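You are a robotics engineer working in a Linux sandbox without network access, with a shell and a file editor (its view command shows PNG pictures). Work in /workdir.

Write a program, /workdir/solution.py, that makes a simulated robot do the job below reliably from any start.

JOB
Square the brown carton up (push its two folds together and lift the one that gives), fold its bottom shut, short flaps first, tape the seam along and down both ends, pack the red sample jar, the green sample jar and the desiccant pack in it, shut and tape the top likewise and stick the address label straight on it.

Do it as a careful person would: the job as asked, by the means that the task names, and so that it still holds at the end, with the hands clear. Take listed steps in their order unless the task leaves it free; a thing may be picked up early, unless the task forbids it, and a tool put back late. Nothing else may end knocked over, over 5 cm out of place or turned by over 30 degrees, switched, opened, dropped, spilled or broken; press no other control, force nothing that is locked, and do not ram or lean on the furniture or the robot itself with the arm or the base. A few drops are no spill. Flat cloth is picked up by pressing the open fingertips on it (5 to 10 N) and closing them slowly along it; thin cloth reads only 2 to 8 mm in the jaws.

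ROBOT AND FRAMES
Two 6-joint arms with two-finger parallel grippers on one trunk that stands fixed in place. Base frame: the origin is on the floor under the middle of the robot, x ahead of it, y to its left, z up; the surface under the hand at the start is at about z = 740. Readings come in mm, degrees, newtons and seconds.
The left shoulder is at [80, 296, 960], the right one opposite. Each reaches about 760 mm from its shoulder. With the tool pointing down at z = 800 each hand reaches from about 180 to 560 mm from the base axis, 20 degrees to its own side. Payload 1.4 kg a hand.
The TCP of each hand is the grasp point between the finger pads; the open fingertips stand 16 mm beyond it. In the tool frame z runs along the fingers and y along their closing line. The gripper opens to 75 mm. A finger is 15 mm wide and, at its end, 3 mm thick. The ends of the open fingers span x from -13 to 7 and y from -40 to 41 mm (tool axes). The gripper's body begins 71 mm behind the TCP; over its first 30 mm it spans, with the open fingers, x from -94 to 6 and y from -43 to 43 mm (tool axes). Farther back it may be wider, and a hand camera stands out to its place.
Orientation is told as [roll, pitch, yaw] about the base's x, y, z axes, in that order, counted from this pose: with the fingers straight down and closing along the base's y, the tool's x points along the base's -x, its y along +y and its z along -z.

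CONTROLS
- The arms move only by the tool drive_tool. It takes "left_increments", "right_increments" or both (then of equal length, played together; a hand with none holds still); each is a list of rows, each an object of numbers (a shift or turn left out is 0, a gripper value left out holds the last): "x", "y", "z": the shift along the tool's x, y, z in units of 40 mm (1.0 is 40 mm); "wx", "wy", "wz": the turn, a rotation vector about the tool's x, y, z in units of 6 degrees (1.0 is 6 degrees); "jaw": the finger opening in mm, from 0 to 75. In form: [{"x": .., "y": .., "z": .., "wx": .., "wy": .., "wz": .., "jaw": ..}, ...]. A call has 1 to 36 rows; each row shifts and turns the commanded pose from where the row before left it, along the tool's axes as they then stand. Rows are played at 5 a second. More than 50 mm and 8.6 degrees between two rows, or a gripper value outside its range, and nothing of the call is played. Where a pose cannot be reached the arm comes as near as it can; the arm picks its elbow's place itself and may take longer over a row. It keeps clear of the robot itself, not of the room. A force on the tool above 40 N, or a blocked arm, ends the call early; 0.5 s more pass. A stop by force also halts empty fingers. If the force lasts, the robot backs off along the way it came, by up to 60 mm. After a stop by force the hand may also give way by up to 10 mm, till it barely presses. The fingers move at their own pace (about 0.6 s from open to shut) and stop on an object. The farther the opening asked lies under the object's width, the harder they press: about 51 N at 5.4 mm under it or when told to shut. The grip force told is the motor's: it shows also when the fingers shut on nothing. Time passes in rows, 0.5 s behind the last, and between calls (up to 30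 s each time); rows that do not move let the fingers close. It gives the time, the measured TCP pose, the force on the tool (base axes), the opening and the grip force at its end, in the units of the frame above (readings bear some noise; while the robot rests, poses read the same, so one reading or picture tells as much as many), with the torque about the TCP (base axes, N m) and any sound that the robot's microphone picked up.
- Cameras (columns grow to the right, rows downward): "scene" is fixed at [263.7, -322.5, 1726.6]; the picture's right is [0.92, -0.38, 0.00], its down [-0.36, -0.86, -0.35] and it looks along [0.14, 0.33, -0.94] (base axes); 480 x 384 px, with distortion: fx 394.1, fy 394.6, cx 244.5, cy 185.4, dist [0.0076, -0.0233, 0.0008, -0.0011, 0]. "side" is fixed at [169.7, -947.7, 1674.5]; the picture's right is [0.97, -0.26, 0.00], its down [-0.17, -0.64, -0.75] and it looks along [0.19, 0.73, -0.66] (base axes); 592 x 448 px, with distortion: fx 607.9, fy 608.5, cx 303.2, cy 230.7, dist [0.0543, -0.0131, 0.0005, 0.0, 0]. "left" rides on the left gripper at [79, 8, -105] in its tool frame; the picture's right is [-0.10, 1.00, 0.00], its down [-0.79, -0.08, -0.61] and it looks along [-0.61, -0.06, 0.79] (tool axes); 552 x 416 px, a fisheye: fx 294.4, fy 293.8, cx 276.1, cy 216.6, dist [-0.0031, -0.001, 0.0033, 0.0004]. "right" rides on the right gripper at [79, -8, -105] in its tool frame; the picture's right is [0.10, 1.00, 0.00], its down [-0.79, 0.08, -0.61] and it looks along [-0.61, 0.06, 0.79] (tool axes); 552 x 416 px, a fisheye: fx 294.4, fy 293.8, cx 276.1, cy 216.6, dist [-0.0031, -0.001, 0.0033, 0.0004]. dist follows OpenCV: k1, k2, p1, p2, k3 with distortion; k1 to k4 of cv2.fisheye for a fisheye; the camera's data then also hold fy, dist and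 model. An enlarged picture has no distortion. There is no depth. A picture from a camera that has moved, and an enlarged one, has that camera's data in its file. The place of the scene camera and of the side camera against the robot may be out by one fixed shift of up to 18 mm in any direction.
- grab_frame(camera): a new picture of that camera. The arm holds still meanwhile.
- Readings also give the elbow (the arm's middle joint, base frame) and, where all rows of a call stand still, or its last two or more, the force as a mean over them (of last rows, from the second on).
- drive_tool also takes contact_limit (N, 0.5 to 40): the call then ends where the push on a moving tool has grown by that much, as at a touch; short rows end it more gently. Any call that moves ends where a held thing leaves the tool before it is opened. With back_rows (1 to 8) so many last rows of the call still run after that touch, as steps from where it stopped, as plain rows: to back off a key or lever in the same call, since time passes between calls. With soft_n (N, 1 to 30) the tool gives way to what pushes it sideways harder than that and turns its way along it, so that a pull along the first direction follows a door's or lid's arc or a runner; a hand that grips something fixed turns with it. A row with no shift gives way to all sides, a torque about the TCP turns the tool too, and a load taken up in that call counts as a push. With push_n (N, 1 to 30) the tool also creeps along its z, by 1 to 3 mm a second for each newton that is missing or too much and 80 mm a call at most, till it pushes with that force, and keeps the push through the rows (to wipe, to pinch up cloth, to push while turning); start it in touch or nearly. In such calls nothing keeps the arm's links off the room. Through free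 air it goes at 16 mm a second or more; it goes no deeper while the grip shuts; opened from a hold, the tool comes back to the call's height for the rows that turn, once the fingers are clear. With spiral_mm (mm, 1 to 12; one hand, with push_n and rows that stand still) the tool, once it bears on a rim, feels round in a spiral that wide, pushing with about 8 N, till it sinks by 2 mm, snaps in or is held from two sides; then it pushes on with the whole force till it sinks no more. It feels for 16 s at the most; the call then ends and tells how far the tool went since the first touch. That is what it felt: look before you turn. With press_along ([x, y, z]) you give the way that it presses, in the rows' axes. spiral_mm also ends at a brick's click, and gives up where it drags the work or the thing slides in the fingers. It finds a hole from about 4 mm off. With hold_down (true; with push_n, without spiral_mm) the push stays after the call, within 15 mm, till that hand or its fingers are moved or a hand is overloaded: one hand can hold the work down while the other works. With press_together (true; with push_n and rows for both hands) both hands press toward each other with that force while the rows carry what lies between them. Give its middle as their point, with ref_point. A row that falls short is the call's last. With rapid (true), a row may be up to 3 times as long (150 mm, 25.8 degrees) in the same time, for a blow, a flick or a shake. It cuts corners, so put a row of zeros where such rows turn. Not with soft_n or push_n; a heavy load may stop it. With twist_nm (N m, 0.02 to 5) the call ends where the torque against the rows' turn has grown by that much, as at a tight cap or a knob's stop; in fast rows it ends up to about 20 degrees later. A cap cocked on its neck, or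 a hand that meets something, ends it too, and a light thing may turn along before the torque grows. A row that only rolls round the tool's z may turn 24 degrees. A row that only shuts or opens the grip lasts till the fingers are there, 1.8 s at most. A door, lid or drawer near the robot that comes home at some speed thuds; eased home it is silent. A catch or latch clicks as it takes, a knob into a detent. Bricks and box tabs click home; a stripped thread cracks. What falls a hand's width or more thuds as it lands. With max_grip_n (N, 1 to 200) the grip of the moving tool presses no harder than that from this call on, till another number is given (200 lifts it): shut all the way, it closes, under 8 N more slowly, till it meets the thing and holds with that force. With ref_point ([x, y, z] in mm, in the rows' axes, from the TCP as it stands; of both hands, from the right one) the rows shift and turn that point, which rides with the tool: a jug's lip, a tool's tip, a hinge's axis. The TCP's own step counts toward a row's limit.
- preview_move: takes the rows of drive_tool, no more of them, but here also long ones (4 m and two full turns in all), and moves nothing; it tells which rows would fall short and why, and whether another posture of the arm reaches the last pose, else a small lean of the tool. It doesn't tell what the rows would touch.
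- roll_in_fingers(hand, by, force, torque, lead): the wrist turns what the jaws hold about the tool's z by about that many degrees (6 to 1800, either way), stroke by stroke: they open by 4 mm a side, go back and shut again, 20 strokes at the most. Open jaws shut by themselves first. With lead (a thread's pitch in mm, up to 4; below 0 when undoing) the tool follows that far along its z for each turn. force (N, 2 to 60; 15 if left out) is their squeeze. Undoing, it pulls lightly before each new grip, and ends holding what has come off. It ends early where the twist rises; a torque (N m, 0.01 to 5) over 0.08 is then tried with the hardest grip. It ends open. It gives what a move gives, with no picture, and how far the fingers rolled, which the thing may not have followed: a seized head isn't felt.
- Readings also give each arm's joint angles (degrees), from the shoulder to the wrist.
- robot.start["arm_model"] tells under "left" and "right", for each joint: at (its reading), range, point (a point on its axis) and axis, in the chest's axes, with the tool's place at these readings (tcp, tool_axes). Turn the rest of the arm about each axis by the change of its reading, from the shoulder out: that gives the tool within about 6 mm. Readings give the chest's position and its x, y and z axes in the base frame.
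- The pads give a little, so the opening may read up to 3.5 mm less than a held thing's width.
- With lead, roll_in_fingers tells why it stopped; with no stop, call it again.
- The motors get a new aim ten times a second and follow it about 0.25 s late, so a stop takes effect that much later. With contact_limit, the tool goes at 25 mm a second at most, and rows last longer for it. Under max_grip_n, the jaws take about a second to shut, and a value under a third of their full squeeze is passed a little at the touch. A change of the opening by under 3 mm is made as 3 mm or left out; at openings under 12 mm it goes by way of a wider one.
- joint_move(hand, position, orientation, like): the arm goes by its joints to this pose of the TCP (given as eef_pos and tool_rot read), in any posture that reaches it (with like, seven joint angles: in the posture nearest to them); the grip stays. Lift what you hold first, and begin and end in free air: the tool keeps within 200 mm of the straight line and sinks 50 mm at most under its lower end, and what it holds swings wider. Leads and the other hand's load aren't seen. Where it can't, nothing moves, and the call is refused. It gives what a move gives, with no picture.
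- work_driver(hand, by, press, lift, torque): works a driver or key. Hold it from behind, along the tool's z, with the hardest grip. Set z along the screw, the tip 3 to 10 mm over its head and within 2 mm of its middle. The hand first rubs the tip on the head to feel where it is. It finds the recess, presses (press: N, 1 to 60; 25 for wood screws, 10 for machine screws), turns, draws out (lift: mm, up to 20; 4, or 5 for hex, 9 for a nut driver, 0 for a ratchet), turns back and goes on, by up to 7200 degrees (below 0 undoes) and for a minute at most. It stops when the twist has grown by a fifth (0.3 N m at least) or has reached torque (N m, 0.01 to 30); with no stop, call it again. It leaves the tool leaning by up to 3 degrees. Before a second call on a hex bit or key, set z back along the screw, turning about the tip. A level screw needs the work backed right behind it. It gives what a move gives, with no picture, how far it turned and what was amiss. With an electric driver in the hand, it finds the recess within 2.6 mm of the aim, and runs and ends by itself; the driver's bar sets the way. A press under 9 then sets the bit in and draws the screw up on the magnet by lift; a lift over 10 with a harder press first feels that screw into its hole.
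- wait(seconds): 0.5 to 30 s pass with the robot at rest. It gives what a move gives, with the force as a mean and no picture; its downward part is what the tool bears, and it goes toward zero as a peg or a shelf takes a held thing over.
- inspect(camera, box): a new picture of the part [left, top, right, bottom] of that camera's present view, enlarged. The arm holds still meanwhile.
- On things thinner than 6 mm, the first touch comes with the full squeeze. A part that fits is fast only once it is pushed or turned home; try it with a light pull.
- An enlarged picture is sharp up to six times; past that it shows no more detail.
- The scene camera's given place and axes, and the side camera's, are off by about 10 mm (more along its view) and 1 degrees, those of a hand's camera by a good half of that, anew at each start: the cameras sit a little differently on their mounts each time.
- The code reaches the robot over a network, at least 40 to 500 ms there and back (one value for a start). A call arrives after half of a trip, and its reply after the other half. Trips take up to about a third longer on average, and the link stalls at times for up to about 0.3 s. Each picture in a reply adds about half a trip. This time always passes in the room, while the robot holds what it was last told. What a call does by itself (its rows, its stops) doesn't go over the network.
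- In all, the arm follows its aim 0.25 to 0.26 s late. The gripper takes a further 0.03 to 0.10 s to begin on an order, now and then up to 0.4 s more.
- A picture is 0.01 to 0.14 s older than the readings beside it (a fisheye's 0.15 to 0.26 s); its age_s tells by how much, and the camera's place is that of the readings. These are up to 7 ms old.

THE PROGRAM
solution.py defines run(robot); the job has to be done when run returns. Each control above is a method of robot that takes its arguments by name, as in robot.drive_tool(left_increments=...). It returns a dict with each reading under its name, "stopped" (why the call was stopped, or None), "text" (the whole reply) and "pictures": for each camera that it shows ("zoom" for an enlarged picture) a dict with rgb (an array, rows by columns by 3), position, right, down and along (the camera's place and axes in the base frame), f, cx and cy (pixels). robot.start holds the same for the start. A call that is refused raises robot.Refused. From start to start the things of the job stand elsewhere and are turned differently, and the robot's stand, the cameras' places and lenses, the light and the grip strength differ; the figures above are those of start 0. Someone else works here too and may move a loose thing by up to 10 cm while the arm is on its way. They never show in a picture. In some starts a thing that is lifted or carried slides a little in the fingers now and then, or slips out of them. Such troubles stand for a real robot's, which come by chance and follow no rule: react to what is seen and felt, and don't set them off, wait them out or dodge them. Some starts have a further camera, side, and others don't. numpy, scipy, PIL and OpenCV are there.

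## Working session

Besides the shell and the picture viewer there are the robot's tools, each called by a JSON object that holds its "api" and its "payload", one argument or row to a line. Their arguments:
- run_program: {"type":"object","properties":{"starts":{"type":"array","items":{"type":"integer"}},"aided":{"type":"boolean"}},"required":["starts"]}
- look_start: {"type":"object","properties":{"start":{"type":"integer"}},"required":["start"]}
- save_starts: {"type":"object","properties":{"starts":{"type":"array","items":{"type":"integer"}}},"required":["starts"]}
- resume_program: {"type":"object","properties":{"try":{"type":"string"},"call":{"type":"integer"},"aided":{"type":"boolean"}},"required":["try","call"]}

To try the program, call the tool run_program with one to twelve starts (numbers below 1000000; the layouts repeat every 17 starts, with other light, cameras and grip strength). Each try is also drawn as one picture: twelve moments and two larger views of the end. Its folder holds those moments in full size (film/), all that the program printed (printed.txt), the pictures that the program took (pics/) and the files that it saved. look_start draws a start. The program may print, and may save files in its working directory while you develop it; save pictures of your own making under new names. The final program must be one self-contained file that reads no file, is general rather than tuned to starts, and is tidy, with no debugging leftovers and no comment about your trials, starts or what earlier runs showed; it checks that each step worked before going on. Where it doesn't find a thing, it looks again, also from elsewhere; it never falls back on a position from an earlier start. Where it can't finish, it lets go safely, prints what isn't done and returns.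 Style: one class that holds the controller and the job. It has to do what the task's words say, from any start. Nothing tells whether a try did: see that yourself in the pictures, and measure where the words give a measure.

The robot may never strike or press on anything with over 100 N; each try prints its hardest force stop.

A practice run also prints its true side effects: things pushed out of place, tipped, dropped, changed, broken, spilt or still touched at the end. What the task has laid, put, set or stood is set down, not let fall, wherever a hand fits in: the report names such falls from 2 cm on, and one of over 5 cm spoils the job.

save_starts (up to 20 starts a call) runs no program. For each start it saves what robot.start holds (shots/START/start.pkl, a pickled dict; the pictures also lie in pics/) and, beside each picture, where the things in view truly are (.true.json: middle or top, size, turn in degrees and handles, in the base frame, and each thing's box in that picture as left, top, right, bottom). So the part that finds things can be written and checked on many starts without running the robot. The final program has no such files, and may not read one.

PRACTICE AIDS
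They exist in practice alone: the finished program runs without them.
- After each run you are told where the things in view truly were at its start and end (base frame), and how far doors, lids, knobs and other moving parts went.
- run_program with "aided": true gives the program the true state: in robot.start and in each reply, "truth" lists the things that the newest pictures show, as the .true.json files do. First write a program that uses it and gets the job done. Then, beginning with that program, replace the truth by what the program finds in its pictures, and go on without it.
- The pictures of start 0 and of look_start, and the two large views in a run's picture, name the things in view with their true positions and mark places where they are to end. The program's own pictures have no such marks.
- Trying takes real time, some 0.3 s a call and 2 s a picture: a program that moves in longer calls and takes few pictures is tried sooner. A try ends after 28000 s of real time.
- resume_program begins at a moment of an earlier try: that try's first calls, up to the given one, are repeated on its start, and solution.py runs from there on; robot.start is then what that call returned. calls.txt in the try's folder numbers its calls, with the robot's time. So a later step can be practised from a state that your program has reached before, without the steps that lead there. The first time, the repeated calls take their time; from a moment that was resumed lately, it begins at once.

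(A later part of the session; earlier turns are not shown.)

```bash
cd /workdir; cat src/a_head.py src/b_arm.py
```

```text
"""Erect, pack, tape and label a carton with two soft-jointed arms.

Lengths are in mm, angles in degrees, forces in N, all in the base frame.  A waypoint is
(position, axes, wrench): where the tool is to stand and what it is to exert there.  The joints
are springs, so a wrench is made by commanding them past the waypoint.  A set of boxes is
(centres, axes, half sizes).
"""
import warnings
from collections import Counter
from contextlib import suppress
from functools import partial
from itertools import combinations, product

import cv2
import numpy as np
from scipy.ndimage import map_coordinates
from scipy.sparse.csgraph import dijkstra
from scipy.spatial.distance import cdist
from scipy.spatial.transform import Rotation

LEFT, RIGHT = HANDS = ('left', 'right')
LYING, INVERTED, ON_END, UPRIGHT = 'lying', 'inverted', 'on end', 'upright'
HINGE = {INVERTED: 181.5, ON_END: 150, UPRIGHT: 104.4}
GOODS = 'red', 'green', 'pack'
TAPING, ROLLING = -35, -40
SLOTS = {'red': (TAPING, 72, 45), 'green': (TAPING, 15, 10), 'pack': (90, 62, 30)}
OTHER = {LEFT: RIGHT, RIGHT: LEFT}
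SIDE = {LEFT: 1, RIGHT: -1}
SHOULDER = {hand: np.array([60, 300. * SIDE[hand], 960]) for hand in HANDS}
JOINT_LOW = np.array([-148., -88, 2, -88, 2, -118])
JOINT_HIGH = np.array([173., 118, 175, 88, 178, 118])
STIFFNESS = np.array([80., 80, 80, 10, 10, 10])
FLEX = .085
SAG = np.array([0, 2.5, -1, 5.5, 1.5, 0]) / 1000
DOWN = np.diag([-1., 1, -1])
EX, EY, EZ = np.eye(3)
TIP, OUTER = np.array([-3., 0, 16]), np.array([-3., -37.5, 16])
PARKED = {LEFT: np.array([-25., -4, 106, 66, 34, -79]), RIGHT: np.array([-33., -39, 104, 70, 36, 61])}
LOOKOUT = np.array([-32., 42, 49, 71, 32, -101])
BALL = 42
STAND = (np.array([(35., 0, 660), (-55, 0, 1000), (-55, 0, 1600)]), np.array([np.eye(3)] * 3),
         np.array([(125., 450, 200), (35, 35, 400), (130, 170, 250)]))
TABLE = 740.
CARD = 3.4
LENS = np.array([79., 0, -105])
CORNERS = np.array(list(product((-1, 1), repeat=3)))


def require(condition, otherwise):
    if not condition:
        raise RuntimeError(otherwise)


def vec(*values):
    return np.array(values, float)


def cs(angle):
    return np.cos(np.radians(angle)), np.sin(np.radians(angle))


def rx(angle):
    c, s = cs(angle)
    return np.array([[1, 0, 0], [0, c, -s], [0, s, c]])


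def ry(angle):
    c, s = cs(angle)
    return np.array([[c, 0, s], [0, 1, 0], [-s, 0, c]])


def rz(angle):
    c, s = cs(angle)
    return np.array([[c, -s, 0], [s, c, 0], [0, 0, 1]])


def turned(rotvec):
    return Rotation.from_rotvec(np.radians(rotvec)).as_matrix()


def rotvec(axes):
    return np.degrees(Rotation.from_matrix(axes).as_rotvec())


def norm(v):
    return np.linalg.norm(v, axis=-1)


def wrap(angle, period=360):
    return (angle + period / 2) % period - period / 2


def aim(heading, pitch, roll=0):
    """Tool axes that point along a heading, pitched up from straight down."""
    return rz(heading) @ ry(-pitch) @ DOWN @ rz(roll)


def way(point, axes, force=(0, 0, 0), at=TIP, torque=(0, 0, 0)):
    """Waypoint that puts the tool's point `at` on `point` and exerts `force` there."""
    arm = axes @ at
    return point - arm, axes, np.r_[force, np.cross(arm / 1000, force) + torque]


def spot(place, point):
    """A point given in the frame of a place (x, y, heading) on the table."""
    return vec(*place[:2], TABLE) + np.asarray(point) @ rz(place[2]).T


def moved(place, x, y, turn=0):
    return vec(*spot(place, (x, y, 0))[:2], place[2] + turn)


def local(place, point, axes, force=(0, 0, 0), at=TIP, torque=(0, 0, 0)):
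    """A waypoint given in the frame of a place."""
    turn = rz(place[2])
    return way(spot(place, point), turn @ axes, turn @ force, at, turn @ torque)


def shifted(waypoint, shift):
    return (waypoint[0] + shift, *waypoint[1:])


def both(*moments):
    """Each hand's path from a series of moments, which give each hand a waypoint."""
    return {hand: [moment[hand] for moment in moments] for hand in moments[0]}


def box(centre, heading, half):
    return vec(centre), rz(heading)[None], vec(half)


def joined(sets):
    return tuple(map(np.concatenate, zip(*sets)))


def corners(boxes):
    return boxes[0][:, None] + (CORNERS * boxes[2][:, None]) @ boxes[1].transpose(0, 2, 1)


def drum(x, y, radius, low, high):
    return np.array([(x + radius * cs(a)[0], y + radius * cs(a)[1], z) for a in range(0, 360, 12) for z in (low, high)])


def forward(hand, q):
    """Tool position and axes, and the joints' places and axes."""
    g = -SIDE[hand]
    base = rz(g * q[0])
    shoulder = SHOULDER[hand] + base[:, 0] * 20
    elbow = shoulder + base @ ry(q[1]) @ (0, 0, 264)
    wrist = elbow + base @ ry(q[1] + q[2]) @ (-60, 0, 245)
    bent = base @ ry(q[1] + q[2] + q[3])
    neck = wrist + bent[:, 2] * 74
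    axes = bent @ rx(g * (q[4] - 90)) @ rz(g * q[5])
    places = np.array([SHOULDER[hand], shoulder, elbow, wrist, neck, neck])
    pins = np.array([g * EZ, base[:, 1], base[:, 1], base[:, 1], g * bent[:, 0], g * axes[:, 2]])
    return neck + axes @ (44, 0, 166.3), axes, places, pins


def inverse(hand, position, axes):
    """Joint angles for a tool pose, and how many mm of reach are left."""
    g = -SIDE[hand]
    neck = position - axes @ (44, 0, 166.3) - SHOULDER[hand]
    heading = np.degrees(np.arctan2(neck[1], neck[0]))
    local = rz(-heading) @ axes
    pitch = (np.degrees(np.arctan2(local[0, 2], local[2, 2])) + 60) % 360 - 60
    sway = -np.degrees(np.arcsin(np.clip(local[1, 2], -1, 1)))
    rest = (ry(pitch) @ rx(sway)).T @ local
    out, up = np.hypot(*neck[:2]) - 20 - 74 * cs(pitch)[1], neck[2] - 74 * cs(pitch)[0]
    span, fore = np.hypot(out, up), np.hypot(245, 60)
    bend = np.arccos(np.clip((span ** 2 - 264 ** 2 - fore ** 2) / (2 * 264 * fore), -1, 1))
    lift = np.degrees(np.arctan2(out, up) - np.arctan2(fore * np.sin(bend), 264 + fore * np.cos(bend)))
    elbow = np.degrees(bend + np.arctan2(60, 245))
    roll = np.degrees(np.arctan2(rest[1, 0], rest[0, 0]))
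    return vec(g * heading, lift, elbow, pitch - lift - elbow, 90 + g * sway, g * roll), 264 + fore - span


def yielding(hand, q, wrench=np.zeros(6)):
    """Degrees by which the links sag under the hand's weight, and by which the joints give under a wrench."""
    position, axes, places, pins = forward(hand, q)
    levers = np.cross(pins, position - places)
    sag = -SAG * (levers - np.cross(pins, axes @ (36, 0, 100)))[:, 2]
    return sag, np.degrees((levers @ wrench[:3] / 1000 + pins @ wrench[3:]) / STIFFNESS) * (1 + FLEX)


def panels(centre, axes, shear, flaps):
    """The carton's twelve boards.  Its x runs along the seam and its z along the tube;
    flaps[end][wall] counts the walls at -y, +x, +y, -x, and end 1 is at +z."""
    slant = vec(-cs(shear)[0], cs(shear)[1], 0) * 80
    corners = [-115 * EX - slant, 115 * EX - slant, 115 * EX + slant, -115 * EX + slant]
    boards = []
    for k in range(4):
        a, b = corners[k], corners[(k + 1) % 4]
        length, middle, rise = norm(b - a), (a + b) / 2, (50.5, 47)[k % 2]
        along = (b - a) / length
        out = vec(along[1], -along[0], 0)
        boards.append((middle + out * CARD / 2, np.c_[along, out, EZ], (length / 2, CARD / 2, rise)))
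        for end, z in enumerate((-EZ, EZ)):
            c, s = cs(flaps[end][k])
            free, face = z * c - out * s, out * c + z * s
            boards.append((middle + z * rise + free * 40 + face * CARD / 2, np.c_[along, face, free],
                           (length / 2 - 3, CARD / 2, 40)))
    centres, frames, halves = map(np.array, zip(*boards))
    return centre + centres @ axes.T, axes @ frames, halves


def distance(points, boxes):
    """Signed distance from each point to the nearest box."""
    over = abs((points[None] - boxes[0][:, None]) @ boxes[1]) - boxes[2][:, None]
    return (norm(np.maximum(over, 0)) + np.minimum(over.max(2), 0)).min(0)


def off_line(points, a, b):
    """Least distance of the points from a line segment."""
    share = np.clip((points - a) @ (b - a) / ((b - a) @ (b - a)), 0, 1)
    return norm(points - a - share[:, None] * (b - a)).min()


def cast(boxes, eye, rays):
    """How many ray lengths from the eye each ray meets its first box, and which."""
    origin = np.einsum('bi,bij->bj', eye - boxes[0], boxes[1])[:, None]
    local = rays @ boxes[1] + 1e-12
    a, b = (-boxes[2][:, None] - origin) / local, (boxes[2][:, None] - origin) / local
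    enter, leave = np.minimum(a, b).max(2), np.maximum(a, b).min(2)
    hits = np.where((enter <= leave) & (enter > 0), enter, np.inf)
    return hits.min(0), hits.argmin(0)


def project(camera, points):
    local = (points - camera['position']) @ camera['axes']
    k = camera.get('dist', np.zeros(5))
    if camera.get('model') == 'fisheye':
        radius = np.maximum(norm(local[..., :2]), 1e-9)
        t = np.arctan2(radius, local[..., 2])
        flat = local[..., :2] * (t * np.polyval([*k[::-1], 1], t * t) / radius)[..., None]
    else:
        flat = np.clip(local[..., :2] / np.maximum(local[..., 2:], 1), -1.5, 1.5)
        x, y = flat[..., 0], flat[..., 1]
        r2 = x * x + y * y
        skew = np.stack([2 * k[2] * x * y + k[3] * (r2 + 2 * x * x), k[2] * (r2 + 2 * y * y) + 2 * k[3] * x * y], -1)
        flat = flat * np.polyval([k[4], k[1], k[0], 1], r2)[..., None] + skew
    return flat * (camera['f'], camera.get('fy', camera['f'])) + (camera['cx'], camera['cy'])


def sample(image, pixels):
    return map_coordinates(image, [pixels[..., 1], pixels[..., 0]], order=1, cval=np.nan)


def ramp(value, low, high):
    return np.clip((value - low) / (high - low), 0, 1)


def climb(score, x, steps, rounds=5):
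    """Pattern search for the highest score."""
    x = vec(*x)
    best = score(x)
    for level in range(rounds):
        for _ in range(8):
            before = best
            for step in np.diag(steps) / 2 ** level:
                for trial in (x + step, x - step):
                    value = score(trial)
                    if value > best:
                        x, best = trial, value
                        break
            if best == before:
                break
    return x, best


ROLLER, BALANCE = vec(235.5, -32.5, 0), vec(115, 10, 0)
FORWARD = [(np.zeros(3), ry(-pitch) @ DOWN) for pitch in (25, 40)]
REVERSED = 35 * EX, rz(180) @ ry(22) @ DOWN
GUN = np.r_[drum(128, 26.5, 54, -29, 29), drum(235.5, -32.5, 12, -29, 29)[::5],
            [(x, y, z) for x, y in ((-60, 0), (100, -30), (160, -40), (200, -45), (225, -5)) for z in (-20, 20)]]
ROLL = [(hue, drum(128, 26.5, radius, z, z)) for hue, radius, z in (('orange', 53, 53), ('dark', 37, 54), ('blue', 35.2, 54.5))]
SOLIDS = {'red': [('red', drum(0, 0, 25, 0, 40))], 'green': [('green', drum(0, 0, 25, 0, 40))],
          'gun': [('blue', CORNERS * (62, 11, 14) + (3, -2, 29)), *ROLL]}
class Packer:
    """The arm controller, the vision and the job."""

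    def __init__(self, robot):
        self.robot = robot
        self.reading = robot.start
        self.given = {name: {k: v for k, v in picture.items() if k != 'rgb'} | {'size': picture['rgb'].shape[1::-1]}
                      for name, picture in robot.start['pictures'].items()}
        self.offset = {hand: np.zeros(6) for hand in HANDS}
        self.base = {hand: (SHOULDER[hand], np.eye(3)) for hand in HANDS}
        self.mount = {name: np.zeros(6) for name in (*HANDS, 'scene')}
        self.jaw = {hand: robot.start[hand + '_grip_width'] for hand in HANDS}
        self.load = {hand: np.zeros((0, 3)) for hand in HANDS}
        self.things = {'anything': box((500, 0, TABLE), 0, (400, 700, 80)),
                       'wall': box((400, 700, 1000), 0, (600, 130, 600))}
        self.place, self.held, self.grasp, self.gun_home = {}, None, None, None
        self.stance, self.carton, self.rival = LYING, None, None
        self.near_edge, self.stations, self.slack = None, {}, None
        self.strength, self.packed, self.stroked, self.taped, self.labelled = 25, [], False, set(), None
        self.tries = Counter()
        self.cameras, self.clouds = [], {}
        self.random = np.random.default_rng(0)
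        self.command, self.target = {}, {}
        self.resync()

    # ---- readings and motion

    def joints(self, hand):
        return np.delete(vec(*self.reading[hand + '_joint angles']), 2)

    def pose(self, hand, q=None):
        """Where the tool truly stands at these joint readings, or now."""
        if q is None:
            q = self.joints(hand) + FLEX * (self.joints(hand) - self.command[hand])
        q = q + self.offset[hand]
        position, axes = forward(hand, q + yielding(hand, q)[0])[:2]
        origin, tilt = self.base[hand]
        return origin + tilt @ (position - SHOULDER[hand]), tilt @ axes

    def point(self, hand, at=TIP):
        position, axes = self.pose(hand)
        return position + axes @ at

    def width(self, hand):
        return self.reading[hand + '_grip_width']

    def miss(self, hand):
        """How far the fingertips are from their waypoint."""
        return norm(self.point(hand) - self.target[hand][0] - self.target[hand][1] @ TIP)

    def resync(self):
        """After a stop the commanded pose of both hands is the measured one."""
        for hand in HANDS:
            self.command[hand] = self.joints(hand)
            self.target[hand] = (*self.pose(hand), np.zeros(6))

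    def solve(self, hand, waypoint):
        """Joint command for a waypoint, and its margin to the arm's limits."""
        position, axes, wrench = waypoint
        origin, tilt = self.base[hand]
        q, spare = inverse(hand, SHOULDER[hand] + (position - origin) @ tilt, tilt.T @ axes)
        sag, give = yielding(hand, q, wrench)
        q = q - sag - self.offset[hand]
        both = np.array([q, q + give])
        return q + give, min((both - JOINT_LOW).min(), (JOINT_HIGH - both).min(), both[:, 2].min() - 20, spare)

    def drive(self, **arguments):
        self.reading = self.robot.drive_tool(**arguments)
        if self.reading['stopped'] or 'out of reach' in self.reading['text']:
            self.resync()
            raise RuntimeError(self.reading['stopped'] or 'a move fell short')

    def play(self, paths, jaw=None):
        """Play equally long lists of joint commands."""
        jaw = jaw if isinstance(jaw, dict) else dict.fromkeys(paths, jaw)
        for first in range(0, len(next(iter(paths.values()))), 36):
            arguments = {}
            for hand, path in paths.items():
                poses = [forward(hand, q)[:2] for q in (self.command[hand], *path[first:first + 36])]
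                rows = [dict(zip(('x', 'y', 'z', 'wx', 'wy', 'wz'),
                                 np.r_[(b[0] - a[0]) @ a[1] / 40, rotvec(a[1].T @ b[1]) / 6].tolist()))
                        for a, b in zip(poses, poses[1:])]
                if jaw.get(hand) is not None:
                    self.jaw[hand] = rows[0]['jaw'] = float(jaw[hand])
                arguments[hand + '_increments'] = rows
                self.command[hand] = path[first:first + 36][-1]
            self.drive(**arguments)

    @staticmethod
    def rows_between(hand, q0, q1, step, turn):
        a, b = forward(hand, q0), forward(hand, q1)
        return max(norm(b[0] - a[0]) / step, norm(rotvec(a[1].T @ b[1])) / turn)

    def move(self, paths, step=15, turn=6, hold=0, jaw=None):
        """Take the hands together through their waypoints along straight lines."""
        paths = {hand: path if isinstance(path, list) else [path] for hand, path in paths.items()}
        commands = {hand: [] for hand in paths}
        for leg in zip(*paths.values()):
            ends = {hand: (self.target[hand], end) for hand, end in zip(paths, leg)}
            count = 1 + int(max(max(norm(b[0] - a[0]) / step, norm(rotvec(a[1].T @ b[1])) / turn,
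                                    self.rows_between(hand, self.solve(hand, a)[0], self.solve(hand, b)[0], 2 * step, 6))
                                for hand, (a, b) in ends.items()))
            for hand, (a, b) in ends.items():
                swing = rotvec(a[1].T @ b[1])
                for f in np.arange(1, count + 1) / count:
                    q, margin = self.solve(hand, (a[0] + (b[0] - a[0]) * f, a[1] @ turned(swing * f),
                                                  a[2] + (b[2] - a[2]) * f))
                    if margin < 0:
                        self.resync_targets()
                        raise RuntimeError(f'the {hand} hand cannot reach {b[0].round()}')
                    commands[hand].append(q)
                self.target[hand] = b
        self.play({hand: path + path[-1:] * hold for hand, path in commands.items()}, jaw)

    def resync_targets(self):
        for hand in HANDS:
            self.target[hand] = (*self.pose(hand, self.command[hand]), np.zeros(6))

    def nudge(self, hand, shift, **options):
        """Move by a shift, and stop pushing."""
        self.move({hand: (self.target[hand][0] + shift, self.target[hand][1], np.zeros(6))}, **options)

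    def grip(self, hand, opening, **options):
        self.jaw[hand] = opening
        self.drive(**{hand + '_increments': [{'jaw': float(opening)}] * 2}, **options)

    def release(self, hand, opening):
        self.grip(hand, opening, max_grip_n=200)
        self.load[hand], self.held = np.zeros((0, 3)), None

    def pinch_card(self, hand):
        self.grip(hand, 0)
        require(1.5 < self.width(hand) < 8, 'the flap is not in the fingers')

    # ---- clearance and routes

    def cloud(self, opening):
        """Points on the hand's surface, in the tool frame."""
        opening = 5 * round(opening / 5)
        if opening not in self.clouds:
            points = []
            for z in (16, 6, -6, -18, -32, -45, -58):
                heel = np.interp(-z, [-16, 8, 27, 38, 45], [-8, -33, -57, -79, -100])
                half = opening / 2 + np.interp(-z, [-16, 4, 25, 60], [3, 7, 25, 25])
                points += [(x, y, z) for x in np.linspace(heel, 2, 2 + int(-heel / 22))
                           for y in {half, -half, opening / 2, -opening / 2}]
            points += [(x, y, z) for x in np.linspace(-94, 6, 6) for y in np.linspace(-48, 48, 5) for z in (-71, -101)]
            points += [(33 * cs(a)[0] - 44, 33 * cs(a)[1], z) for z in (-120, -145, -170) for a in range(0, 360, 45)]
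            points += [(x, y, z) for x in (65, 95) for y in (-22, 22) for z in (-95, -125)]
            points += [(79 - 100 * f, 0, -115 - 20 * f) for f in np.linspace(0, 1, 6)]
            self.clouds[opening] = np.array(points)
        return self.clouds[opening]

    def body(self, hand, waypoint=None, q=None, opening=None):
        """Points on the hand, on its load and along the arm, and the hand's clearance to its own arm."""
        if q is None:
            q = self.joints(hand) if waypoint is None else self.solve(hand, (*waypoint[:2], np.zeros(6)))[0]
        position, axes = self.pose(hand, q)
        places = forward(hand, q + self.offset[hand])[2]
        cloud, load = (position + points @ axes.T
                       for points in (self.cloud(self.jaw[hand] if opening is None else opening), self.load[hand]))
        arm = [places[k] + (places[k + 1] - places[k]) * i / n for k, n in ((1, 5), (2, 6), (3, 2)) for i in range(n)]
        points = np.r_[cloud, load]
        own = min(off_line(points, places[0] - 100 * EZ, places[0]) - 65, off_line(points, *places[1:3]) - 45)
        return cloud, load, np.array([*arm, places[4]]), own

    @staticmethod
    def apart(a, b):
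        """Clearance between two bodies, less the margins that the robot itself insists on."""
        parts = product(zip(a, (7, -5, 66)), zip(b, (7, -5, 66)))
        return min(cdist(u, v).min(initial=np.inf) - r - s for (u, r), (v, s) in parts)

    @staticmethod
    def gaps(body, things):
        """Clearance of a body to the table, to the robot itself and to each thing."""
        points, radii = np.r_[body[:3]], np.repeat([0, 0, BALL], [len(part) for part in body[:3]])
        gaps = [(distance(points, thing) - radii).min() for thing in (STAND, *things)]
        return vec((points[:, 2] - radii).min() - TABLE, min(body[3], gaps[0]), *gaps[1:])

    def route(self, hand, goal, margin):
        """Joint waypoints of a free path, or None; near its ends it may be as tight as they are."""
        other = joined(self.body(OTHER[hand], q=q)[:3] for q in (None, self.command[OTHER[hand]]))
        start, weight = self.command[hand], vec(8, 8, 6, 4, 3, 2)

        def length(a, b):
            return norm((b - a) * weight)

        def gaps(q):
            body = self.body(hand, q=q)
            return np.r_[self.gaps(body, self.things.values()), self.apart(body, other)]

        def free(q):
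            lengths = length(q, vec(start, goal))
            if lengths.min() > 25 and ((q < JOINT_LOW + 2).any() or (q > JOINT_HIGH - 2).any() or q[2] < 20):
                return False
            return (gaps(q) >= np.minimum(margin, (ends - 3 + .1 * lengths[:, None]).min(0))).all()

        def clear(a, b):
            count = int(length(a, b) / 20) + 1
            return all(free(a + (b - a) * (i + 1) / count) for i in self.random.permutation(count))

        def shortened(path):
            skip = next(k for k in range(len(path) - 1, 0, -1) if k == 1 or clear(path[0], path[k]))
            return [path[0], path[-1]] if skip == len(path) - 1 else [path[0], *shortened(path[skip:])]

        ends = np.array([gaps(start), gaps(goal)])
        if clear(start, goal):
            return [start, goal]
        trees, found = ([[start]], [[goal]]), []
        for k in range(1200):
            spread = self.random.uniform(15, 75 + k / 6) / weight
            lure = start + (goal - start) * self.random.random() + self.random.normal(size=6) * spread
            branch = min(trees[k % 2], key=lambda path: length(path[-1], lure))
            q = branch[-1] + (lure - branch[-1]) * min(1, self.random.uniform(40, 400) / length(branch[-1], lure))
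            if free(q) and clear(branch[-1], q):
                trees[k % 2].append([*branch, q])
                other_end = min(trees[1 - k % 2], key=lambda path: length(path[-1], q))
                if clear(q, other_end[-1]):
                    found.append(shortened([*branch, q, *other_end[::-1]][::1 - k % 2 * 2]))
            if len(found) > 5 or found and k > 150:
                return min(found, key=lambda path: sum(map(length, path, path[1:])))

    def transit(self, hand, waypoint, jaw=None, step=40):
        """Go through free air to a waypoint."""
        goal, margin = self.solve(hand, waypoint)
        if margin < 0:
            raise RuntimeError(f'the {hand} hand cannot reach {waypoint[0].round()}')
        if jaw is not None:
            self.jaw[hand] = max(jaw, self.jaw[hand])
        path, commands = self.route(hand, goal, 25) or self.route(hand, goal, 14) or self.route(hand, goal, 6), []
        require(path, f'no free way for the {hand} hand')
        for a, b in zip(path, path[1:]):
            probe = np.linspace(a, b, 13)
            count = 1 + int(12 * max(self.rows_between(hand, u, v, step, 8) for u, v in zip(probe, probe[1:])))
            commands += [*np.linspace(a, b, count + 1)[1:], b]
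        self.target[hand] = waypoint
        self.play({hand: commands}, jaw)

    def room(self, paths, without=('carton',), opening=None, enough=-np.inf):
        """The least reach margin, in degrees, or half clearance along the hands' waypoints."""
        least = min(self.solve(hand, waypoint)[1] for hand, path in paths.items() for waypoint in path)
        things = [boxes for name, boxes in self.things.items() if name not in without]
        idle = [self.body(hand, q=PARKED[hand], opening=75) for hand in HANDS if hand not in paths]
        for moment in zip(*paths.values()):
            if least < enough:
                break
            bodies = [self.body(hand, waypoint, opening=opening) for hand, waypoint in zip(paths, moment)]
            for body in bodies:
                gaps = self.gaps(body, things)
                least = min(least, gaps[1:].min() / 2, gaps[0] + 18)
            least = min(least, self.apart(*bodies, *idle) / 2 - 15 * len(idle))
        return least

    def best(self, options, plan, good=8, least=0, **settings):
        """The first of the options whose plan has room enough, else the one with the most, else None."""
        best = None
        for option in options:
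            room = self.room(plan(option), enough=least, **settings)
            if room > least:
                best, least = option, room
            if least >= good:
                break
        return best

    def choose(self, options, plan, **settings):
        option = self.best(options, plan, **settings)
        require(option is not None, 'no posture fits')
        return option

    def park(self, *hands):
        """Take the hands aside, to where their cameras watch the carton."""
        for hand in hands or sorted(HANDS, key=lambda hand: -self.point(hand)[2]):
            if norm(self.command[hand] - PARKED[hand]) > 1:
                self.transit(hand, (*self.pose(hand, PARKED[hand]), np.zeros(6)))

    def approach(self, waypoints, jaw):
        """Bring the hands up to the carton, and make sure that it is still in its place."""
        for hand, waypoint in waypoints.items():
            self.transit(hand, waypoint, jaw[hand] if isinstance(jaw, dict) else jaw)
        self.glance(*waypoints)

    def anchor(self, hand):
        """Make the robot's own commanded pose equal to ours."""
        position, axes = forward(hand, self.command[hand])[:2]
        angles = Rotation.from_matrix(axes @ DOWN).as_euler('xyz', degrees=True)
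        self.reading = self.robot.joint_move(hand=hand, position=position.tolist(), orientation=angles.tolist(),
                                             like=np.insert(self.command[hand], 2, 0).tolist())
```

```bash
cd /workdir; cat src/d_erect.py
```

```text
    # ---- erecting the carton

    @staticmethod
    def folds(wall, angle, force, lift=0, out=0, floor=(4, 0)):
        """Both hands on the flat carton's folds, the right one swung up about the lower wall's edge."""
        c, s = cs(angle)
        lean = ry(-25) @ rx(-35) if angle < 40 else ry(-30) @ rx(-52)
        point = (-20, -115 - (163 - min(angle, 5)) * c - 7 * s - out, floor[1] + lift + 138 * s)
        return {LEFT: local(wall, (-20, 118 + out, floor[0] + lift * (out > 0)), lean @ DOWN,
                            (0, -force, -(3 + force / 6) * (force > 0))),
                RIGHT: local(wall, point, ry(-lift / 4 * (out > 0)) @ rx(max(angle - 10, 0) / 3) @ DOWN, (0, force, 0))}

    def squaring(self, wall, angle, force=0, weight=0, out=0, lift=0):
        """The left hand as a stop, and the right one's open fingers astride the tube's upper edge:
        one pushes the wall up, and the other comes down on the roof only to put a weight on it."""
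        c, s = cs(angle)
        point = (-20, -115 - max(136 * c, 160 * c - 18) - CARD * s - out, 160 * s - 21 + lift)
        return {LEFT: self.folds(wall, 0, force, lift, out)[LEFT],
                RIGHT: local(wall, point, ry(-lift / 4) @ rx(22 if weight else 36) @ DOWN, (0, force, -weight),
                             OUTER, (-.07 * weight, 0, 0))}

    @staticmethod
    def locking(wall, angle, force=0, off=4):
        """The left hand on the lying tube's left flap."""
        c, s = cs(angle)
        return local(wall, (-47 - 62 * c - off * s, 115 - 62 * s + off * c, 42),
                     aim(angle * 2 / 3 - 80, 60, 65 + angle * 2 / 9), (force * s, -force * c, 0))

    def raising(self, tube, heading, share, up=18, back=0):
        """The left hand on the lying tube's upper flap, some share of the way to standing it on end."""
        (c, s), tilt = cs(tube[3]), ry(90 * share)
        point = tilt @ (-112, 96 - 80 * c, 80 * s + CARD / 2) + EZ * (vec(84, 131) @ cs(90 * share) + up)
        place = tube[:3] + (self.stations[90] - (15, 0, 90) - tube[:3]) * share
        return local(place, point, tilt @ aim(heading, min(87, 74 + 50 * share - back / 8 * (share == 0)), 90), at=(0, 0, back))

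    def plan_opening(self, flat):
        wall = moved(flat, 0, 80)
        start, hold = self.folds(wall, 0, 0, out=18), self.squaring(wall, 89, 2, 15)
        return both(start, self.folds(wall, 0, 25, 18), self.folds(wall, 100, 4), self.folds(wall, 35, 0, 20, 25),
                    self.squaring(wall, 40, out=25),
                    *(hold | {LEFT: self.locking(wall, *stage)} for stage in ((0, 0, 25), (30, 4), (105, 5.5))))

    @staticmethod
    def ground(start, end, half=(127, 193)):
        """Points on the ground that the carton covers between two places."""
        grid = np.array(list(product(*(np.linspace(-size, size, 2 + size // 10) for size in half), [15])))
        return np.concatenate([spot(place, grid) for place in np.linspace(start, end, 6)])

    def leeway(self, start, end, names=('feeder', 'placard')):
        return distance(self.ground(start, end), joined(self.things[name] for name in names)).min() - 4

    def choose_stations(self):
        """The places at which the standing carton is worked: with its seam across, for taping, and half turned over."""
        for heading, depth, first, reach, gap in ((90, 105, -160, (60, 230), 55), (TAPING, 112, -130, (0, 0), 160)):
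            places = [vec(max(455, self.near_edge + depth), first - y, heading) for y in range(0, 71, 10)]
            self.stations[heading] = max(places, key=lambda place: min(gap, distance(
                vec(*place[:2] + reach, TABLE)[None], self.things['feeder'])[0]))
        self.stations[ROLLING] = vec(540, self.stations[TAPING][1] - 20, ROLLING)

    def choose_flat(self):
        """The place at which the flat carton is opened."""
        now = self.carton[:3]
        places = [vec(*place) for place in product((445, 460, 430), range(-290, -100, 15), (0, -10, 10))]
        places.sort(key=lambda place: norm((place - now) * (.3, .3, 1)) + norm((place - (445, -200, 0)) * (1, .5, 3)))

        def room(place, without=('gun', *GOODS)):
            return min(self.room(self.plan_opening(place), ('carton', *without), 0), self.leeway(place, place))

        if (abs(now - (445, -200, 0)) < (35, 105, 14)).all() and room(now) > 4:
            return now
        return next((place for without in ((), GOODS, ('gun', *GOODS)) for place in places if room(place, without) > 7),
                    max(places[:40], key=room))

    def make_room(self, paths=(), ways=()):
        """Put aside the gun and the goods that lie where the carton or the hands have to go, or behind the carton.
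        The ways are the places through which the flat carton will pass.  Returns points in that zone."""
        zone = np.concatenate([
            *(self.ground(place, place + (0, 0, 150), (120, 85)) for place in self.stations.values()),
            self.ground(*[self.stations[TAPING] + (155, 0, -TAPING)] * 2, (70, 110)), *map(self.ground, ways, ways[1:]),
            *(self.body(hand, waypoint, opening=20)[0] for hand in paths for waypoint in paths[hand])])
        zone = zone[zone[:, 2] < TABLE + 80]
        for name in ('gun', *GOODS):
            if name in self.things and distance(zone, self.things[name]).min() < 8:
                self.look_for(name)
                if name == 'gun':
                    self.ready_gun(zone, [])
                elif not self.inside(self.place[name]):
                    self.put_aside(name, zone)
        return zone

    def plan_slide(self, goal):
        """Places through which the flat carton gets to a goal, past the fixed things and if it can be past all."""
        now = self.carton[:3].copy()
        vias = product((goal[0], now[0]), (goal[1], now[1], -250, -290), (goal[2], now[2], (goal[2] + now[2]) / 2))
        places = [now, goal, *(via for via in map(np.array, vias) if min(norm(via - now), norm(via - goal)) > 20)]
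        costs = cdist(places, places) + 80
        for names in (('feeder', 'placard'), ['gun'], *([name] for name in GOODS)):
            least = min(8, self.leeway(now, now, names) - 1, self.leeway(goal, goal, names) - 1)
            for i, j in combinations(range(len(places)), 2):
                short = max(0, least - self.leeway(places[i], places[j], names))
                costs[[i, j], [j, i]] += (200 + 100 * short * (len(names) > 1)) * (short > 0)
        before, order = dijkstra(costs, indices=1, return_predecessors=True)[1], [0]
        while order[-1] != 1:
            order.append(before[order[-1]])
        return [places[k] for k in order]

    def drag(self, goal):
        """Slide the carton some way toward a place: flat, under two fingertips; standing, between them."""
        now, flat = self.carton[:3].copy(), self.stance == LYING
        end = now + (goal - now) / max(1, abs(goal[2] - now[2]) / 45)
        middle = (now[2] + end[2]) / 2
        square = 0 if flat else middle if self.stance == ON_END else wrap(middle + 5, 90) - 5

        def tip(hand, posture, share, gap=0, force=0, pull=0):
            side = rz(square - middle) @ EY * SIDE[hand]
            point, out = (105 * side + 9 * EZ, EZ) if flat else (side * (118.4, 83.4, 0) + (HINGE[self.stance] - 22) * EZ, side)
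            first, second = (now + (end - now) * f for f in (share, share + .01))
            here, there = spot(first, point + gap * out), spot(second, point + gap * out)
            return way(here, aim(*posture), pull * (there - here) / (norm(there - here) + .05) - force * rz(first[2]) @ out)

        postures = {hand: self.choose(
            [(heading, pitch) for pitch in (10, 25, 40, 55) for heading in (0, -25, -50, 25)] if flat else
            [(square - SIDE[hand] * turn, pitch) for turn in (90, 70, 110, 55, 125, 45) for pitch in (55, 65, 78)],
            lambda posture: {hand: [tip(hand, posture, f, gap, 6) for f in (0, 1) for gap in (0, 40)]}, opening=0) for hand in HANDS}

        def tips(*arguments):
            return {hand: tip(hand, postures[hand], *arguments) for hand in HANDS}

        self.approach(tips(0, 40), 0)
        self.move(both(tips(0, 1), tips(0, 0, 6), *(tips(f, 0, 6, .6 + 3 * flat) for f in np.linspace(0, 1, 6))), step=10, hold=2)
        self.expect(end)
        self.move(both(tips(1), tips(1, 45)))

    def open_tube(self):
        """Push the two folds together and lift the right one."""
        wall = moved(self.carton, 0, 80)
        self.approach(self.folds(wall, 0, 0, 40, 18), 0)
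        self.move(self.folds(wall, 0, 0, out=18, floor=(-3, -6)), step=6, hold=1)
        floor = [self.point(hand)[2] - TABLE for hand in HANDS]

        def push(angle, force, lift=0, out=0):
            return self.folds(wall, angle, force, lift, out, floor)

        def span():
            return norm(self.point(LEFT) - self.point(RIGHT))

        self.move(both(push(0, 1, 4), push(0, 6, 5)), step=2.5)
        self.move(push(0, 12, 5), step=5, hold=1)
        flat = span()
        require(380 < flat < 410, 'the folds are not between the fingers')
        self.move(both(push(0, 14, 20), push(0, self.strength, 20)), step=5, hold=2)
        self.move(both(push(10, self.strength - 3, 4), push(15, 15, 2), push(30, 9)), step=10, hold=1)
        if span() > flat - 5:
            self.strength = min(self.strength + 2, 29)
            return self.move(both(push(0, 8, 4), push(0, 0, 4), push(0, 0, 40, 18)), step=10)
        self.rival = self.stance, self.carton.copy()
        self.expect(moved(wall, 0, -60), 42)
        self.move(both(push(50, 6), push(70, 5), push(85, 4), push(100, 4)), step=10, hold=1)
        self.move(both(push(80, 0), push(60, 0), push(40, 0, 0, 10), push(35, 0, 20, 25), push(35, 0, 70, 35)), step=12)

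    def lock_tube(self):
        """Press the tube square and fold in a short bottom flap, which keeps it so."""
        shear, aimed = self.carton[3], 86
        wall = moved(self.carton, 0, 80 * cs(shear)[0])
        self.approach(self.squaring(wall, shear, out=25, lift=50), {LEFT: 0, RIGHT: 75})
        self.move(self.squaring(wall, shear, out=15))
        self.move(self.squaring(wall, shear, 3), step=3)
        self.move(both(*(self.squaring(wall, angle, 3.2 / cs(angle)[1]) for angle in np.linspace(shear, aimed, 8))), step=8)
        for weight in (2, 9, 18, 18, 18):
            self.move(self.squaring(wall, aimed, 3 - weight / 18, weight), step=8, turn=3, hold=1)
            fold, edge = (self.point(LEFT) - spot(wall, (0, 0, 0))) @ rz(wall[2]), self.point(RIGHT, OUTER)
            short = (((self.point(LEFT) - edge) @ rz(wall[2]))[1] - 240) / 2.4
            aimed += np.clip(short, -8, 8)
            if abs(short) > 16 or abs(short) < 1.5 and weight == 18:
                break
        require(abs(short) < 5, 'the tube does not get square')
        wall, aimed = moved(wall, 0, fold[1] - 121), aimed - (fold[1] - 121) / 2.4
        self.expect(wall, 90)
        self.move({LEFT: [self.folds(wall, 0, 0, lift, out)[LEFT] for lift, out in ((12, 15), (70, 40))]})
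        self.transit(LEFT, self.locking(wall, 0, off=25))
        self.move({LEFT: [self.locking(wall, angle, min(5.5, 2 + angle / 5)) for angle in range(0, 106, 5)]}, step=8, hold=2)
        self.expect(moved(wall, 0, -10), 85, (0, 55, 0, 0))
        self.move({LEFT: [self.locking(wall, 80), self.locking(wall, 45), self.locking(wall, 0, off=25)]}, step=20)
        self.move({RIGHT: [self.squaring(wall, aimed, weight=.1)[RIGHT], self.squaring(wall, 84)[RIGHT],
                           self.squaring(wall, 80, out=25, lift=60)[RIGHT]]}, step=12)

    def open_flat(self):
        """Open the flat carton, or first slide it to where that can be done."""
        flat = self.choose_flat()
        if norm(flat - self.carton[:3]) > 0:
            places = self.plan_slide(flat)
            self.make_room(self.plan_opening(flat), places)
            self.drag(places[1])
        else:
            self.make_room(self.plan_opening(flat), [flat, flat])
            self.open_tube()

    def stand_up(self):
        """Take the tube by its upper flap and stand it on end, bottom up."""
        tube = self.carton.copy()

        def path(heading):
            at = partial(self.raising, tube, heading)
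            return [at(0, -10, 60), at(0, 3), *map(at, np.linspace(.05, 1, 11)), at(1, -3), at(1, 0, 60)]

        path = path(self.choose((-65, -72, -58, -80), lambda heading: {LEFT: path(heading)}))
        self.approach({LEFT: path[0]}, 50)
        self.move({LEFT: path[1]})
        self.pinch_card(LEFT)
        self.rival, self.stance = (LYING, tube), INVERTED
        self.expect(self.stations[90] - 15 * EX, 180 - tube[3], tube[[6, 5, 4, 7]])
        self.move({LEFT: path[2:-2]}, turn=5)
        self.move({LEFT: path[-2]}, step=6)
        self.grip(LEFT, 45)
        self.move({LEFT: path[-1]})
```

```bash
cd /workdir; cat src/h_job.py; cat dev/stub.sh dev/build.sh dev/lg.sh; cat dev/hz.py
```

```text
    # ---- the job

    def next_step(self):
        """The step that the state of the job calls for, or None when all is done."""
        if self.carton is None:
            return self.calibrate
        if 'anything' in self.things:
            return self.survey
        shear, long, short = self.carton[3], self.carton[[4, 6]], self.carton[[5, 7]]
        if self.stance == LYING:
            return self.open_flat if shear < 10 else self.stand_up if abs(shear - 90) < 12 else self.lock_tube
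        if self.taped and self.stance != UPRIGHT:
            return self.roll_quarter
        if self.stance == UPRIGHT and len(self.packed) < len(GOODS):
            return self.pack
        if self.stance not in self.taped:
            if self.stroked and self.shut():
                return self.inspect_tape
            if long.min() < 22:
                return self.fold_near if long.max() > 22 else self.fold_far if short.min() > 62 else self.fold_short
            return self.tape if long.min() > 42 and self.tries[self.stance, 'press_long'] else self.press_long
        if self.labelled != 'stuck':
            return self.press_label if self.labelled else self.stick_label
        return self.return_gun if self.gun_astray() else None

    def withdraw(self, hand):
        """Draw a hand back the way that leaves it the most room, and then up."""
        position, axes = self.target[hand][:2]
        ways = [-axes[:, 2], EZ, EZ - axes[:, 2], EZ / 2 - EX, EZ / 2 + EY * SIDE[hand]]
        paths = [[(position + direction / norm(direction) * length + up * EZ, axes, np.zeros(6))
                  for length, up in ((35, 0), (70, 0), (70, rise))] for rise in (90, 30) for direction in ways]
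        path = self.best(paths, lambda path: {hand: path}, good=4, least=-30, without=())
        if path and min(self.solve(hand, waypoint)[1] for waypoint in path) > 1:
            self.move({hand: path}, step=10)

    def recover(self, keep=('label',)):
        """Stop pushing, let go of the carton, put back what is held and take the hands aside."""
        count = 3 + int(max(self.rows_between(hand, self.command[hand], self.joints(hand), 10, 3) for hand in HANDS))
        self.play({hand: list(np.linspace(self.command[hand], self.joints(hand), count)[1:]) for hand in HANDS})
        self.resync_targets()
        holder, name, put_back = self.held or (None, None, None)
        if name in ('gun', *GOODS) and self.width(holder) < 12:
            at = self.point(holder, np.zeros(3))
            self.note(name, self.place[name] if name == 'gun' else vec(*at[:2], self.place[name][2]))
            self.release(holder, 60)
        for hand in HANDS:
            if norm(self.command[hand] - PARKED[hand]) > 8:
                if hand != holder and self.jaw[hand] == 0 and self.width(hand) > 1.5:
                    self.grip(hand, 40)
                self.withdraw(hand)
        if self.held and name not in keep:
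            self.park(OTHER[holder])
            put_back()
        self.park()
        for hand in HANDS:
            self.anchor(hand)

    def work(self):
        """Take step after step, and after each look at what it has made of the carton."""
        troubles, troubled = 0, False
        while troubles < 15:
            try:
                if troubled:
                    self.recover()
                if self.carton is not None and 'anything' not in self.things:
                    self.locate()
                step, self.slack, troubled = self.next_step(), 17 if troubled else 27, False
                if step is None:
                    return print('The carton is packed, taped and labelled.')
                self.tries[self.stance, step.__name__] += 1
                if self.tries[self.stance, step.__name__] > 10:
                    break
                step()
            except (RuntimeError, self.robot.Refused) as trouble:
                print('Trouble:', trouble)
                troubles, troubled = troubles + 1, True
        self.give_up()

    def give_up(self):
        """Let go where things stand, and tell what is not done."""
        for _ in range(3):
            with suppress(RuntimeError, self.robot.Refused):
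                self.recover(keep=())
                break
        done = {'squaring the carton up': self.stance != LYING, 'taping the bottom': INVERTED in self.taped,
                'packing the goods': len(self.packed) == len(GOODS), 'taping the top': UPRIGHT in self.taped,
                'sticking the label on': self.labelled == 'stuck', 'putting the tape gun back': not self.gun_astray()}
        print('Not done:', ', '.join(part for part in done if not done[part]))
#!/bin/bash
# stub.sh RUN MARK ['python statements before go']
cat > /workdir/solution.py <<X
import sys; sys.path.insert(0,'/workdir/dev')
from hz import *
def run(robot):
    g=Dev(robot)
    $( [ "$1" != - ] && echo "g.resume('$1','$2')" )
    $3
    g.go()
X
cd /workdir; bash dev/build.sh
#!/bin/bash
cd /workdir; cat src/[a-z]_*.py > dev/packer.py
#!/bin/bash
# lg.sh RUN STARTS [regex to keep]: compact log
for s in ${2//,/ }; do echo "=== $s"
sed 's/array//g; s/  */ /g; s/\[ /[/g; s/\] z=/]z/; s/tilt=/t/; s/ require:[0-9]*//; s/\. / /g' /workdir/runs/$1_start$s/log.txt | grep -v "${X:-^#[0-9]* [lr] tip\| roller,\|TRUE\|SOUND\|probe\|815.0 0 }" | grep "${3:-.}" | cut -c1-${W:-170} | awk '/ -> /{printf " >%s", $NF; next}{printf "\n%s", $0}END{print ""}'
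done
"practice harness around packer.Packer: logs, saved states, truth"
import pickle, builtins, copy, sys, traceback, time, os, warnings
import numpy as np
from packer import *
warnings.simplefilter('ignore'); np.set_printoptions(precision=1,suppress=True,linewidth=220)
def log(*a):
    with open('log.txt','a') as f: builtins.print(*a,file=f)
class Halt(BaseException): pass
def shot(run,n):
    n,p,t=pickle.load(open(f'/workdir/runs/{run}/shot_{n}.pkl','rb')); p['rgb']=cv2.imdecode(p.pop('png'),1); return Packer.develop(p,p['name'],p['joints'])
class Link:
    def __init__(s,robot): s.r=robot; s.start=robot.start; s.Refused=robot.Refused; s.n=0; s.truth={}; s.seen=[]; s.absorb(robot.start); s.t=0
    def absorb(s,r):
        if r.get('truth'): s.seen=[t['name'] for t in r['truth']]; s.truth.update({t['name'].replace('brown carton ','').replace('brown ',''):t|{'n':s.n} for t in r['truth']})
    def __getattr__(s,k):
        def f(**a):
            r=getattr(s.r,k)(**a); s.n+=1; s.absorb(r); s.t=r.get('time_s',s.t); x=r.get('text','')
            if 'out of reach' in x: log(f'#{s.n} SHORT',' | '.join(l for l in x.split('\n') if 'out of reach' in l)[:400])
            if r.get('stopped'): log(f'#{s.n} STOP',r['stopped'][:150])
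            for w in('sound','heard','microphone'):
                if w in x.lower(): log(f'#{s.n} SOUND',[l for l in x.split('\n') if w in l.lower()][0][:120]); break
            return r
        return f
class Dev(Packer):
    def __init__(g,robot): super().__init__(Link(robot)); g.shots=[]; g.slack=27
    def mark(g,name,quiet=False):
        d={k:v for k,v in g.__dict__.items() if k not in('robot','shots','clouds','loud','cameras','until','most')}; d['held']=d['held'] and (*d['held'][:2],None); d['reading']={k:v for k,v in g.reading.items() if k!='pictures'}
        pickle.dump((d,g.robot.n,g.robot.truth),open(f'at_{name}.pkl','wb')); quiet or log(f'== {name} call {g.robot.n} t={g.robot.t}')
    def resume(g,run,name):
        d,g.robot.n,g.robot.truth=pickle.load(open(f'/workdir/runs/{run}/at_{name}.pkl','rb')); g.__dict__.update(d); old=g.__dict__.pop('shut',None)
        if old is not None:
            g.taped={INVERTED}|({UPRIGHT} if name=='tape2' else set()); g.tries[UPRIGHT,'press_long']=1; g.gun_home=vec(347,-570,10)
            if name=='tape2': g.expect(flaps=[90]*4)
        if type(g.robot.r).__name__=='Fake': g.robot.r.adopt(g)
    def parked(g,n):
        g.command=dict(PARKED); g.resync_targets(); g.robot.n=n; g.reading=g.robot.start
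    def shoot(g,*a,**k):
        p=super().shoot(*a,**k); pickle.dump((g.robot.n,{k:v for k,v in p.items() if k not in('light','warm','hues','evidence','rgb')}|{'png':cv2.imencode('.png',p['rgb'])[1]},copy.deepcopy(g.robot.truth)),open(f'shot_{g.robot.n}.pkl','wb')); return p
    def T(g,n): return g.robot.truth.get(n)
    def mine(g,x):
        "a true place in the program's frame"
        true,pl=g.gauge; return moved(pl,*((vec(*x[:2],TABLE)-spot(true,(0,0,0)))@rz(true[2]))[:2],x[2]-true[2])
    def calibrate(g):
        super().calibrate(); t=g.T('carton')
        if t: g.gauge=moved((*t['centre'][:2],t['yaw']),80,0,90),g.carton[:3].copy(); log('gauge',g.gauge[1]-g.gauge[0])
    def angs(g,tag='',fresh=True):
        if not g.robot.truth: return
        if fresh: g.robot.grab_frame(camera='scene')
        o=[''.join(w[0] for w in n.split())+'='+str(round(t['now'])) for n,t in sorted(g.robot.truth.items()) if 'now' in t and t['n']>=g.robot.n-2*(not fresh) and n not in('back wall','left wall') and (abs(t['now'])>3.5)]
        a,b,c=g.T('left wall'),g.T('right wall'),g.T('carton'); m=''
        if a and b and hasattr(g,'gauge'): m=(vec(*a['centre'])+b['centre'])/2; m=f"{g.mine((*m[:2],c['yaw']))} z={m[2]:.0f} tilt={c['tilt']}"+'?'*(min(a['n'],b['n'],c['n'])<g.robot.n-2)
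        log(f'#{g.robot.n}',tag,*o,m)
    def locate(g,*a,**k):
        try: super().locate(*a,**k)
        finally: g.angs(f'seen {g.carton.round().astype(int)} |',False); g.mark(str(g.robot.n),True)
    def measure(g,cams):
        pickle.dump((g.stance,g.carton.copy(),g.rival),open(f'prior_{g.robot.n}.pkl','wb')); super().measure(cams)
    def peek(g,cam='side',at=None,r=220):
        if type(g.robot.r).__name__=='Fake': return
        if cam in HANDS or at is None: g.robot.grab_frame(camera=cam); return
        cam=cam if cam in g.given else 'scene'; g.mount.setdefault(cam,np.zeros(6)); Packer.shoot(g,cam,vec(*at),r)
    def st(g,h,tag=''):
        p,R=g.pose(h); t=g.target[h]; log(f"#{g.robot.n} {tag} {h[0]} tip={g.point(h)} e={p-t[0]} er={rotvec(R@t[1].T)} F={vec(*g.reading[h+'_ft_force'])} w={g.width(h)}")
    def steps(g,*names):
        try:
            for n in names:
                if callable(n): n(g); g.mark(n.__name__)
                else: getattr(g,n.split(':')[0].rstrip('2'))(*n.split(':')[1:]); g.mark(n.replace(':','_'))
        except Exception as e: log('FAILED',repr(e),[f'{f.name}:{f.lineno}' for f in traceback.extract_tb(e.__traceback__)[1:]],'\n  ',traceback.extract_tb(e.__traceback__)[-1 if type(e)!=RuntimeError else max(-2,-len(traceback.extract_tb(e.__traceback__)))].line); g.mark('failed')
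    until=None; most=99; troubles=0
    def next_step(g):
        s=super().next_step(); n=s.__name__ if s else 'done'; log(f'#{g.robot.n} t={g.robot.t:.0f} -> {n}')
        if g.until and g.until(g,n): raise Halt
        return s
    def go(g):
        import packer
        def pr(*a):
            e=sys.exc_info()[1]
            if e is None: return log(*a)
            log(f'#{g.robot.n} TROUBLE',str(e)[:140],' '.join(f'{f.name}:{f.lineno}' for f in traceback.extract_tb(e.__traceback__)[1:] if 'hz.py' not in f.filename)); g.troubles+=1; g.mark(f'trouble{g.robot.n}',True); g.snap()
            if g.troubles>g.most: raise Halt
        packer.print=pr
        try: g.work()
        except Halt: log('halted')
        except Exception as e: log('CRASH',repr(e),[f'{f.name}:{f.lineno}' for f in traceback.extract_tb(e.__traceback__)[1:]])
        g.mark('end')
    def snap(g):
        if type(g.robot.r).__name__=='Fake': return
        g.peek('side',spot(g.carton,(0,0,100)) if g.carton is not None else None,330); g.angs('snap',False)
        for h in HANDS: g.st(h)
    def see_label(g,*a):
        p=super().see_label(*a); log('   label seen',p); return p
    def inspect_tape(g):
        import packer; a=packer.sample
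        def f(im,px):
            v=a(im,px)
            if v.shape[1:]==(4,): log('   tape',(v@(-1,1,1,-1)*50).round().astype(int))
            return v
        packer.sample=f
        try: super().inspect_tape()
        finally: packer.sample=a
    loud=False
    def move(g,paths,**k):
        try: super().move(paths,**k)
        finally:
            if g.loud:
                f=sys._getframe(1); g.angs(f'{f.f_code.co_name}:{f.f_lineno}',g.loud>1) if g.loud>1 else 0
                for h in paths: g.st(h,f'{f.f_code.co_name}:{f.f_lineno}')
    def probe(g,at=None):
        if type(g.robot.r).__name__=='Fake': return
        f=sys._getframe(1); g.peek('side',spot(g.carton,(0,0,HINGE[g.stance]+40)) if at is None else at,getattr(g,'pr',230)); t=g.T('address label'); t and t['n']>=g.robot.n and len(g.taped)==2 and log('  label',g.mine((*t['centre'][:2],t['yaw'])),t['centre'][2],t.get('tilt'),t.get('size')); g.angs(f'probe {f.f_code.co_name}:{f.f_lineno}',False)
        for h in HANDS:
            if norm(g.command[h]-PARKED[h])>1: g.st(h)
        if g.grasp is not None and len(g.load[RIGHT]):
            at=(ROLLER-g.grasp[0])@g.grasp[1]; o=spot(g.carton,(0,0,HINGE[g.stance]+CARD)); C=rz(g.carton[2]); mine=[(g.point(RIGHT,(p-g.grasp[0])@g.grasp[1])-o)@C for p in(ROLLER,vec(93.5,18.2,0),vec(0,0,0))]
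            log('   roller,centre,handle',*mine,'z axis',g.pose(RIGHT)[1]@g.grasp[1].T@EZ@C)
            t,a,b,c=g.T('blue tape gun'),g.T('left wall'),g.T('right wall'),g.T('carton')
            if t and t['n']>=g.robot.n-1:
                m=(vec(*a['centre'])+b['centre'])/2; m[2]=o[2]; C=rz(-35+wrap(c['yaw']+35,180))
                log('   TRUE centre,handle',*[(vec(*x)-m)@C for x in(t['centre'],*t.get('handles',[]))],'tilt',t['tilt'],'yaw',t['yaw'],c['yaw'])
    def sight_gun(g,lifted):
        a=g.grasp
        try: super().sight_gun(lifted)
        finally: log('   sight',lifted,g.grasp[0],rotvec(g.grasp[1]@REVERSED[1].T),'was',a[0],rotvec(a[1]@REVERSED[1].T))
```

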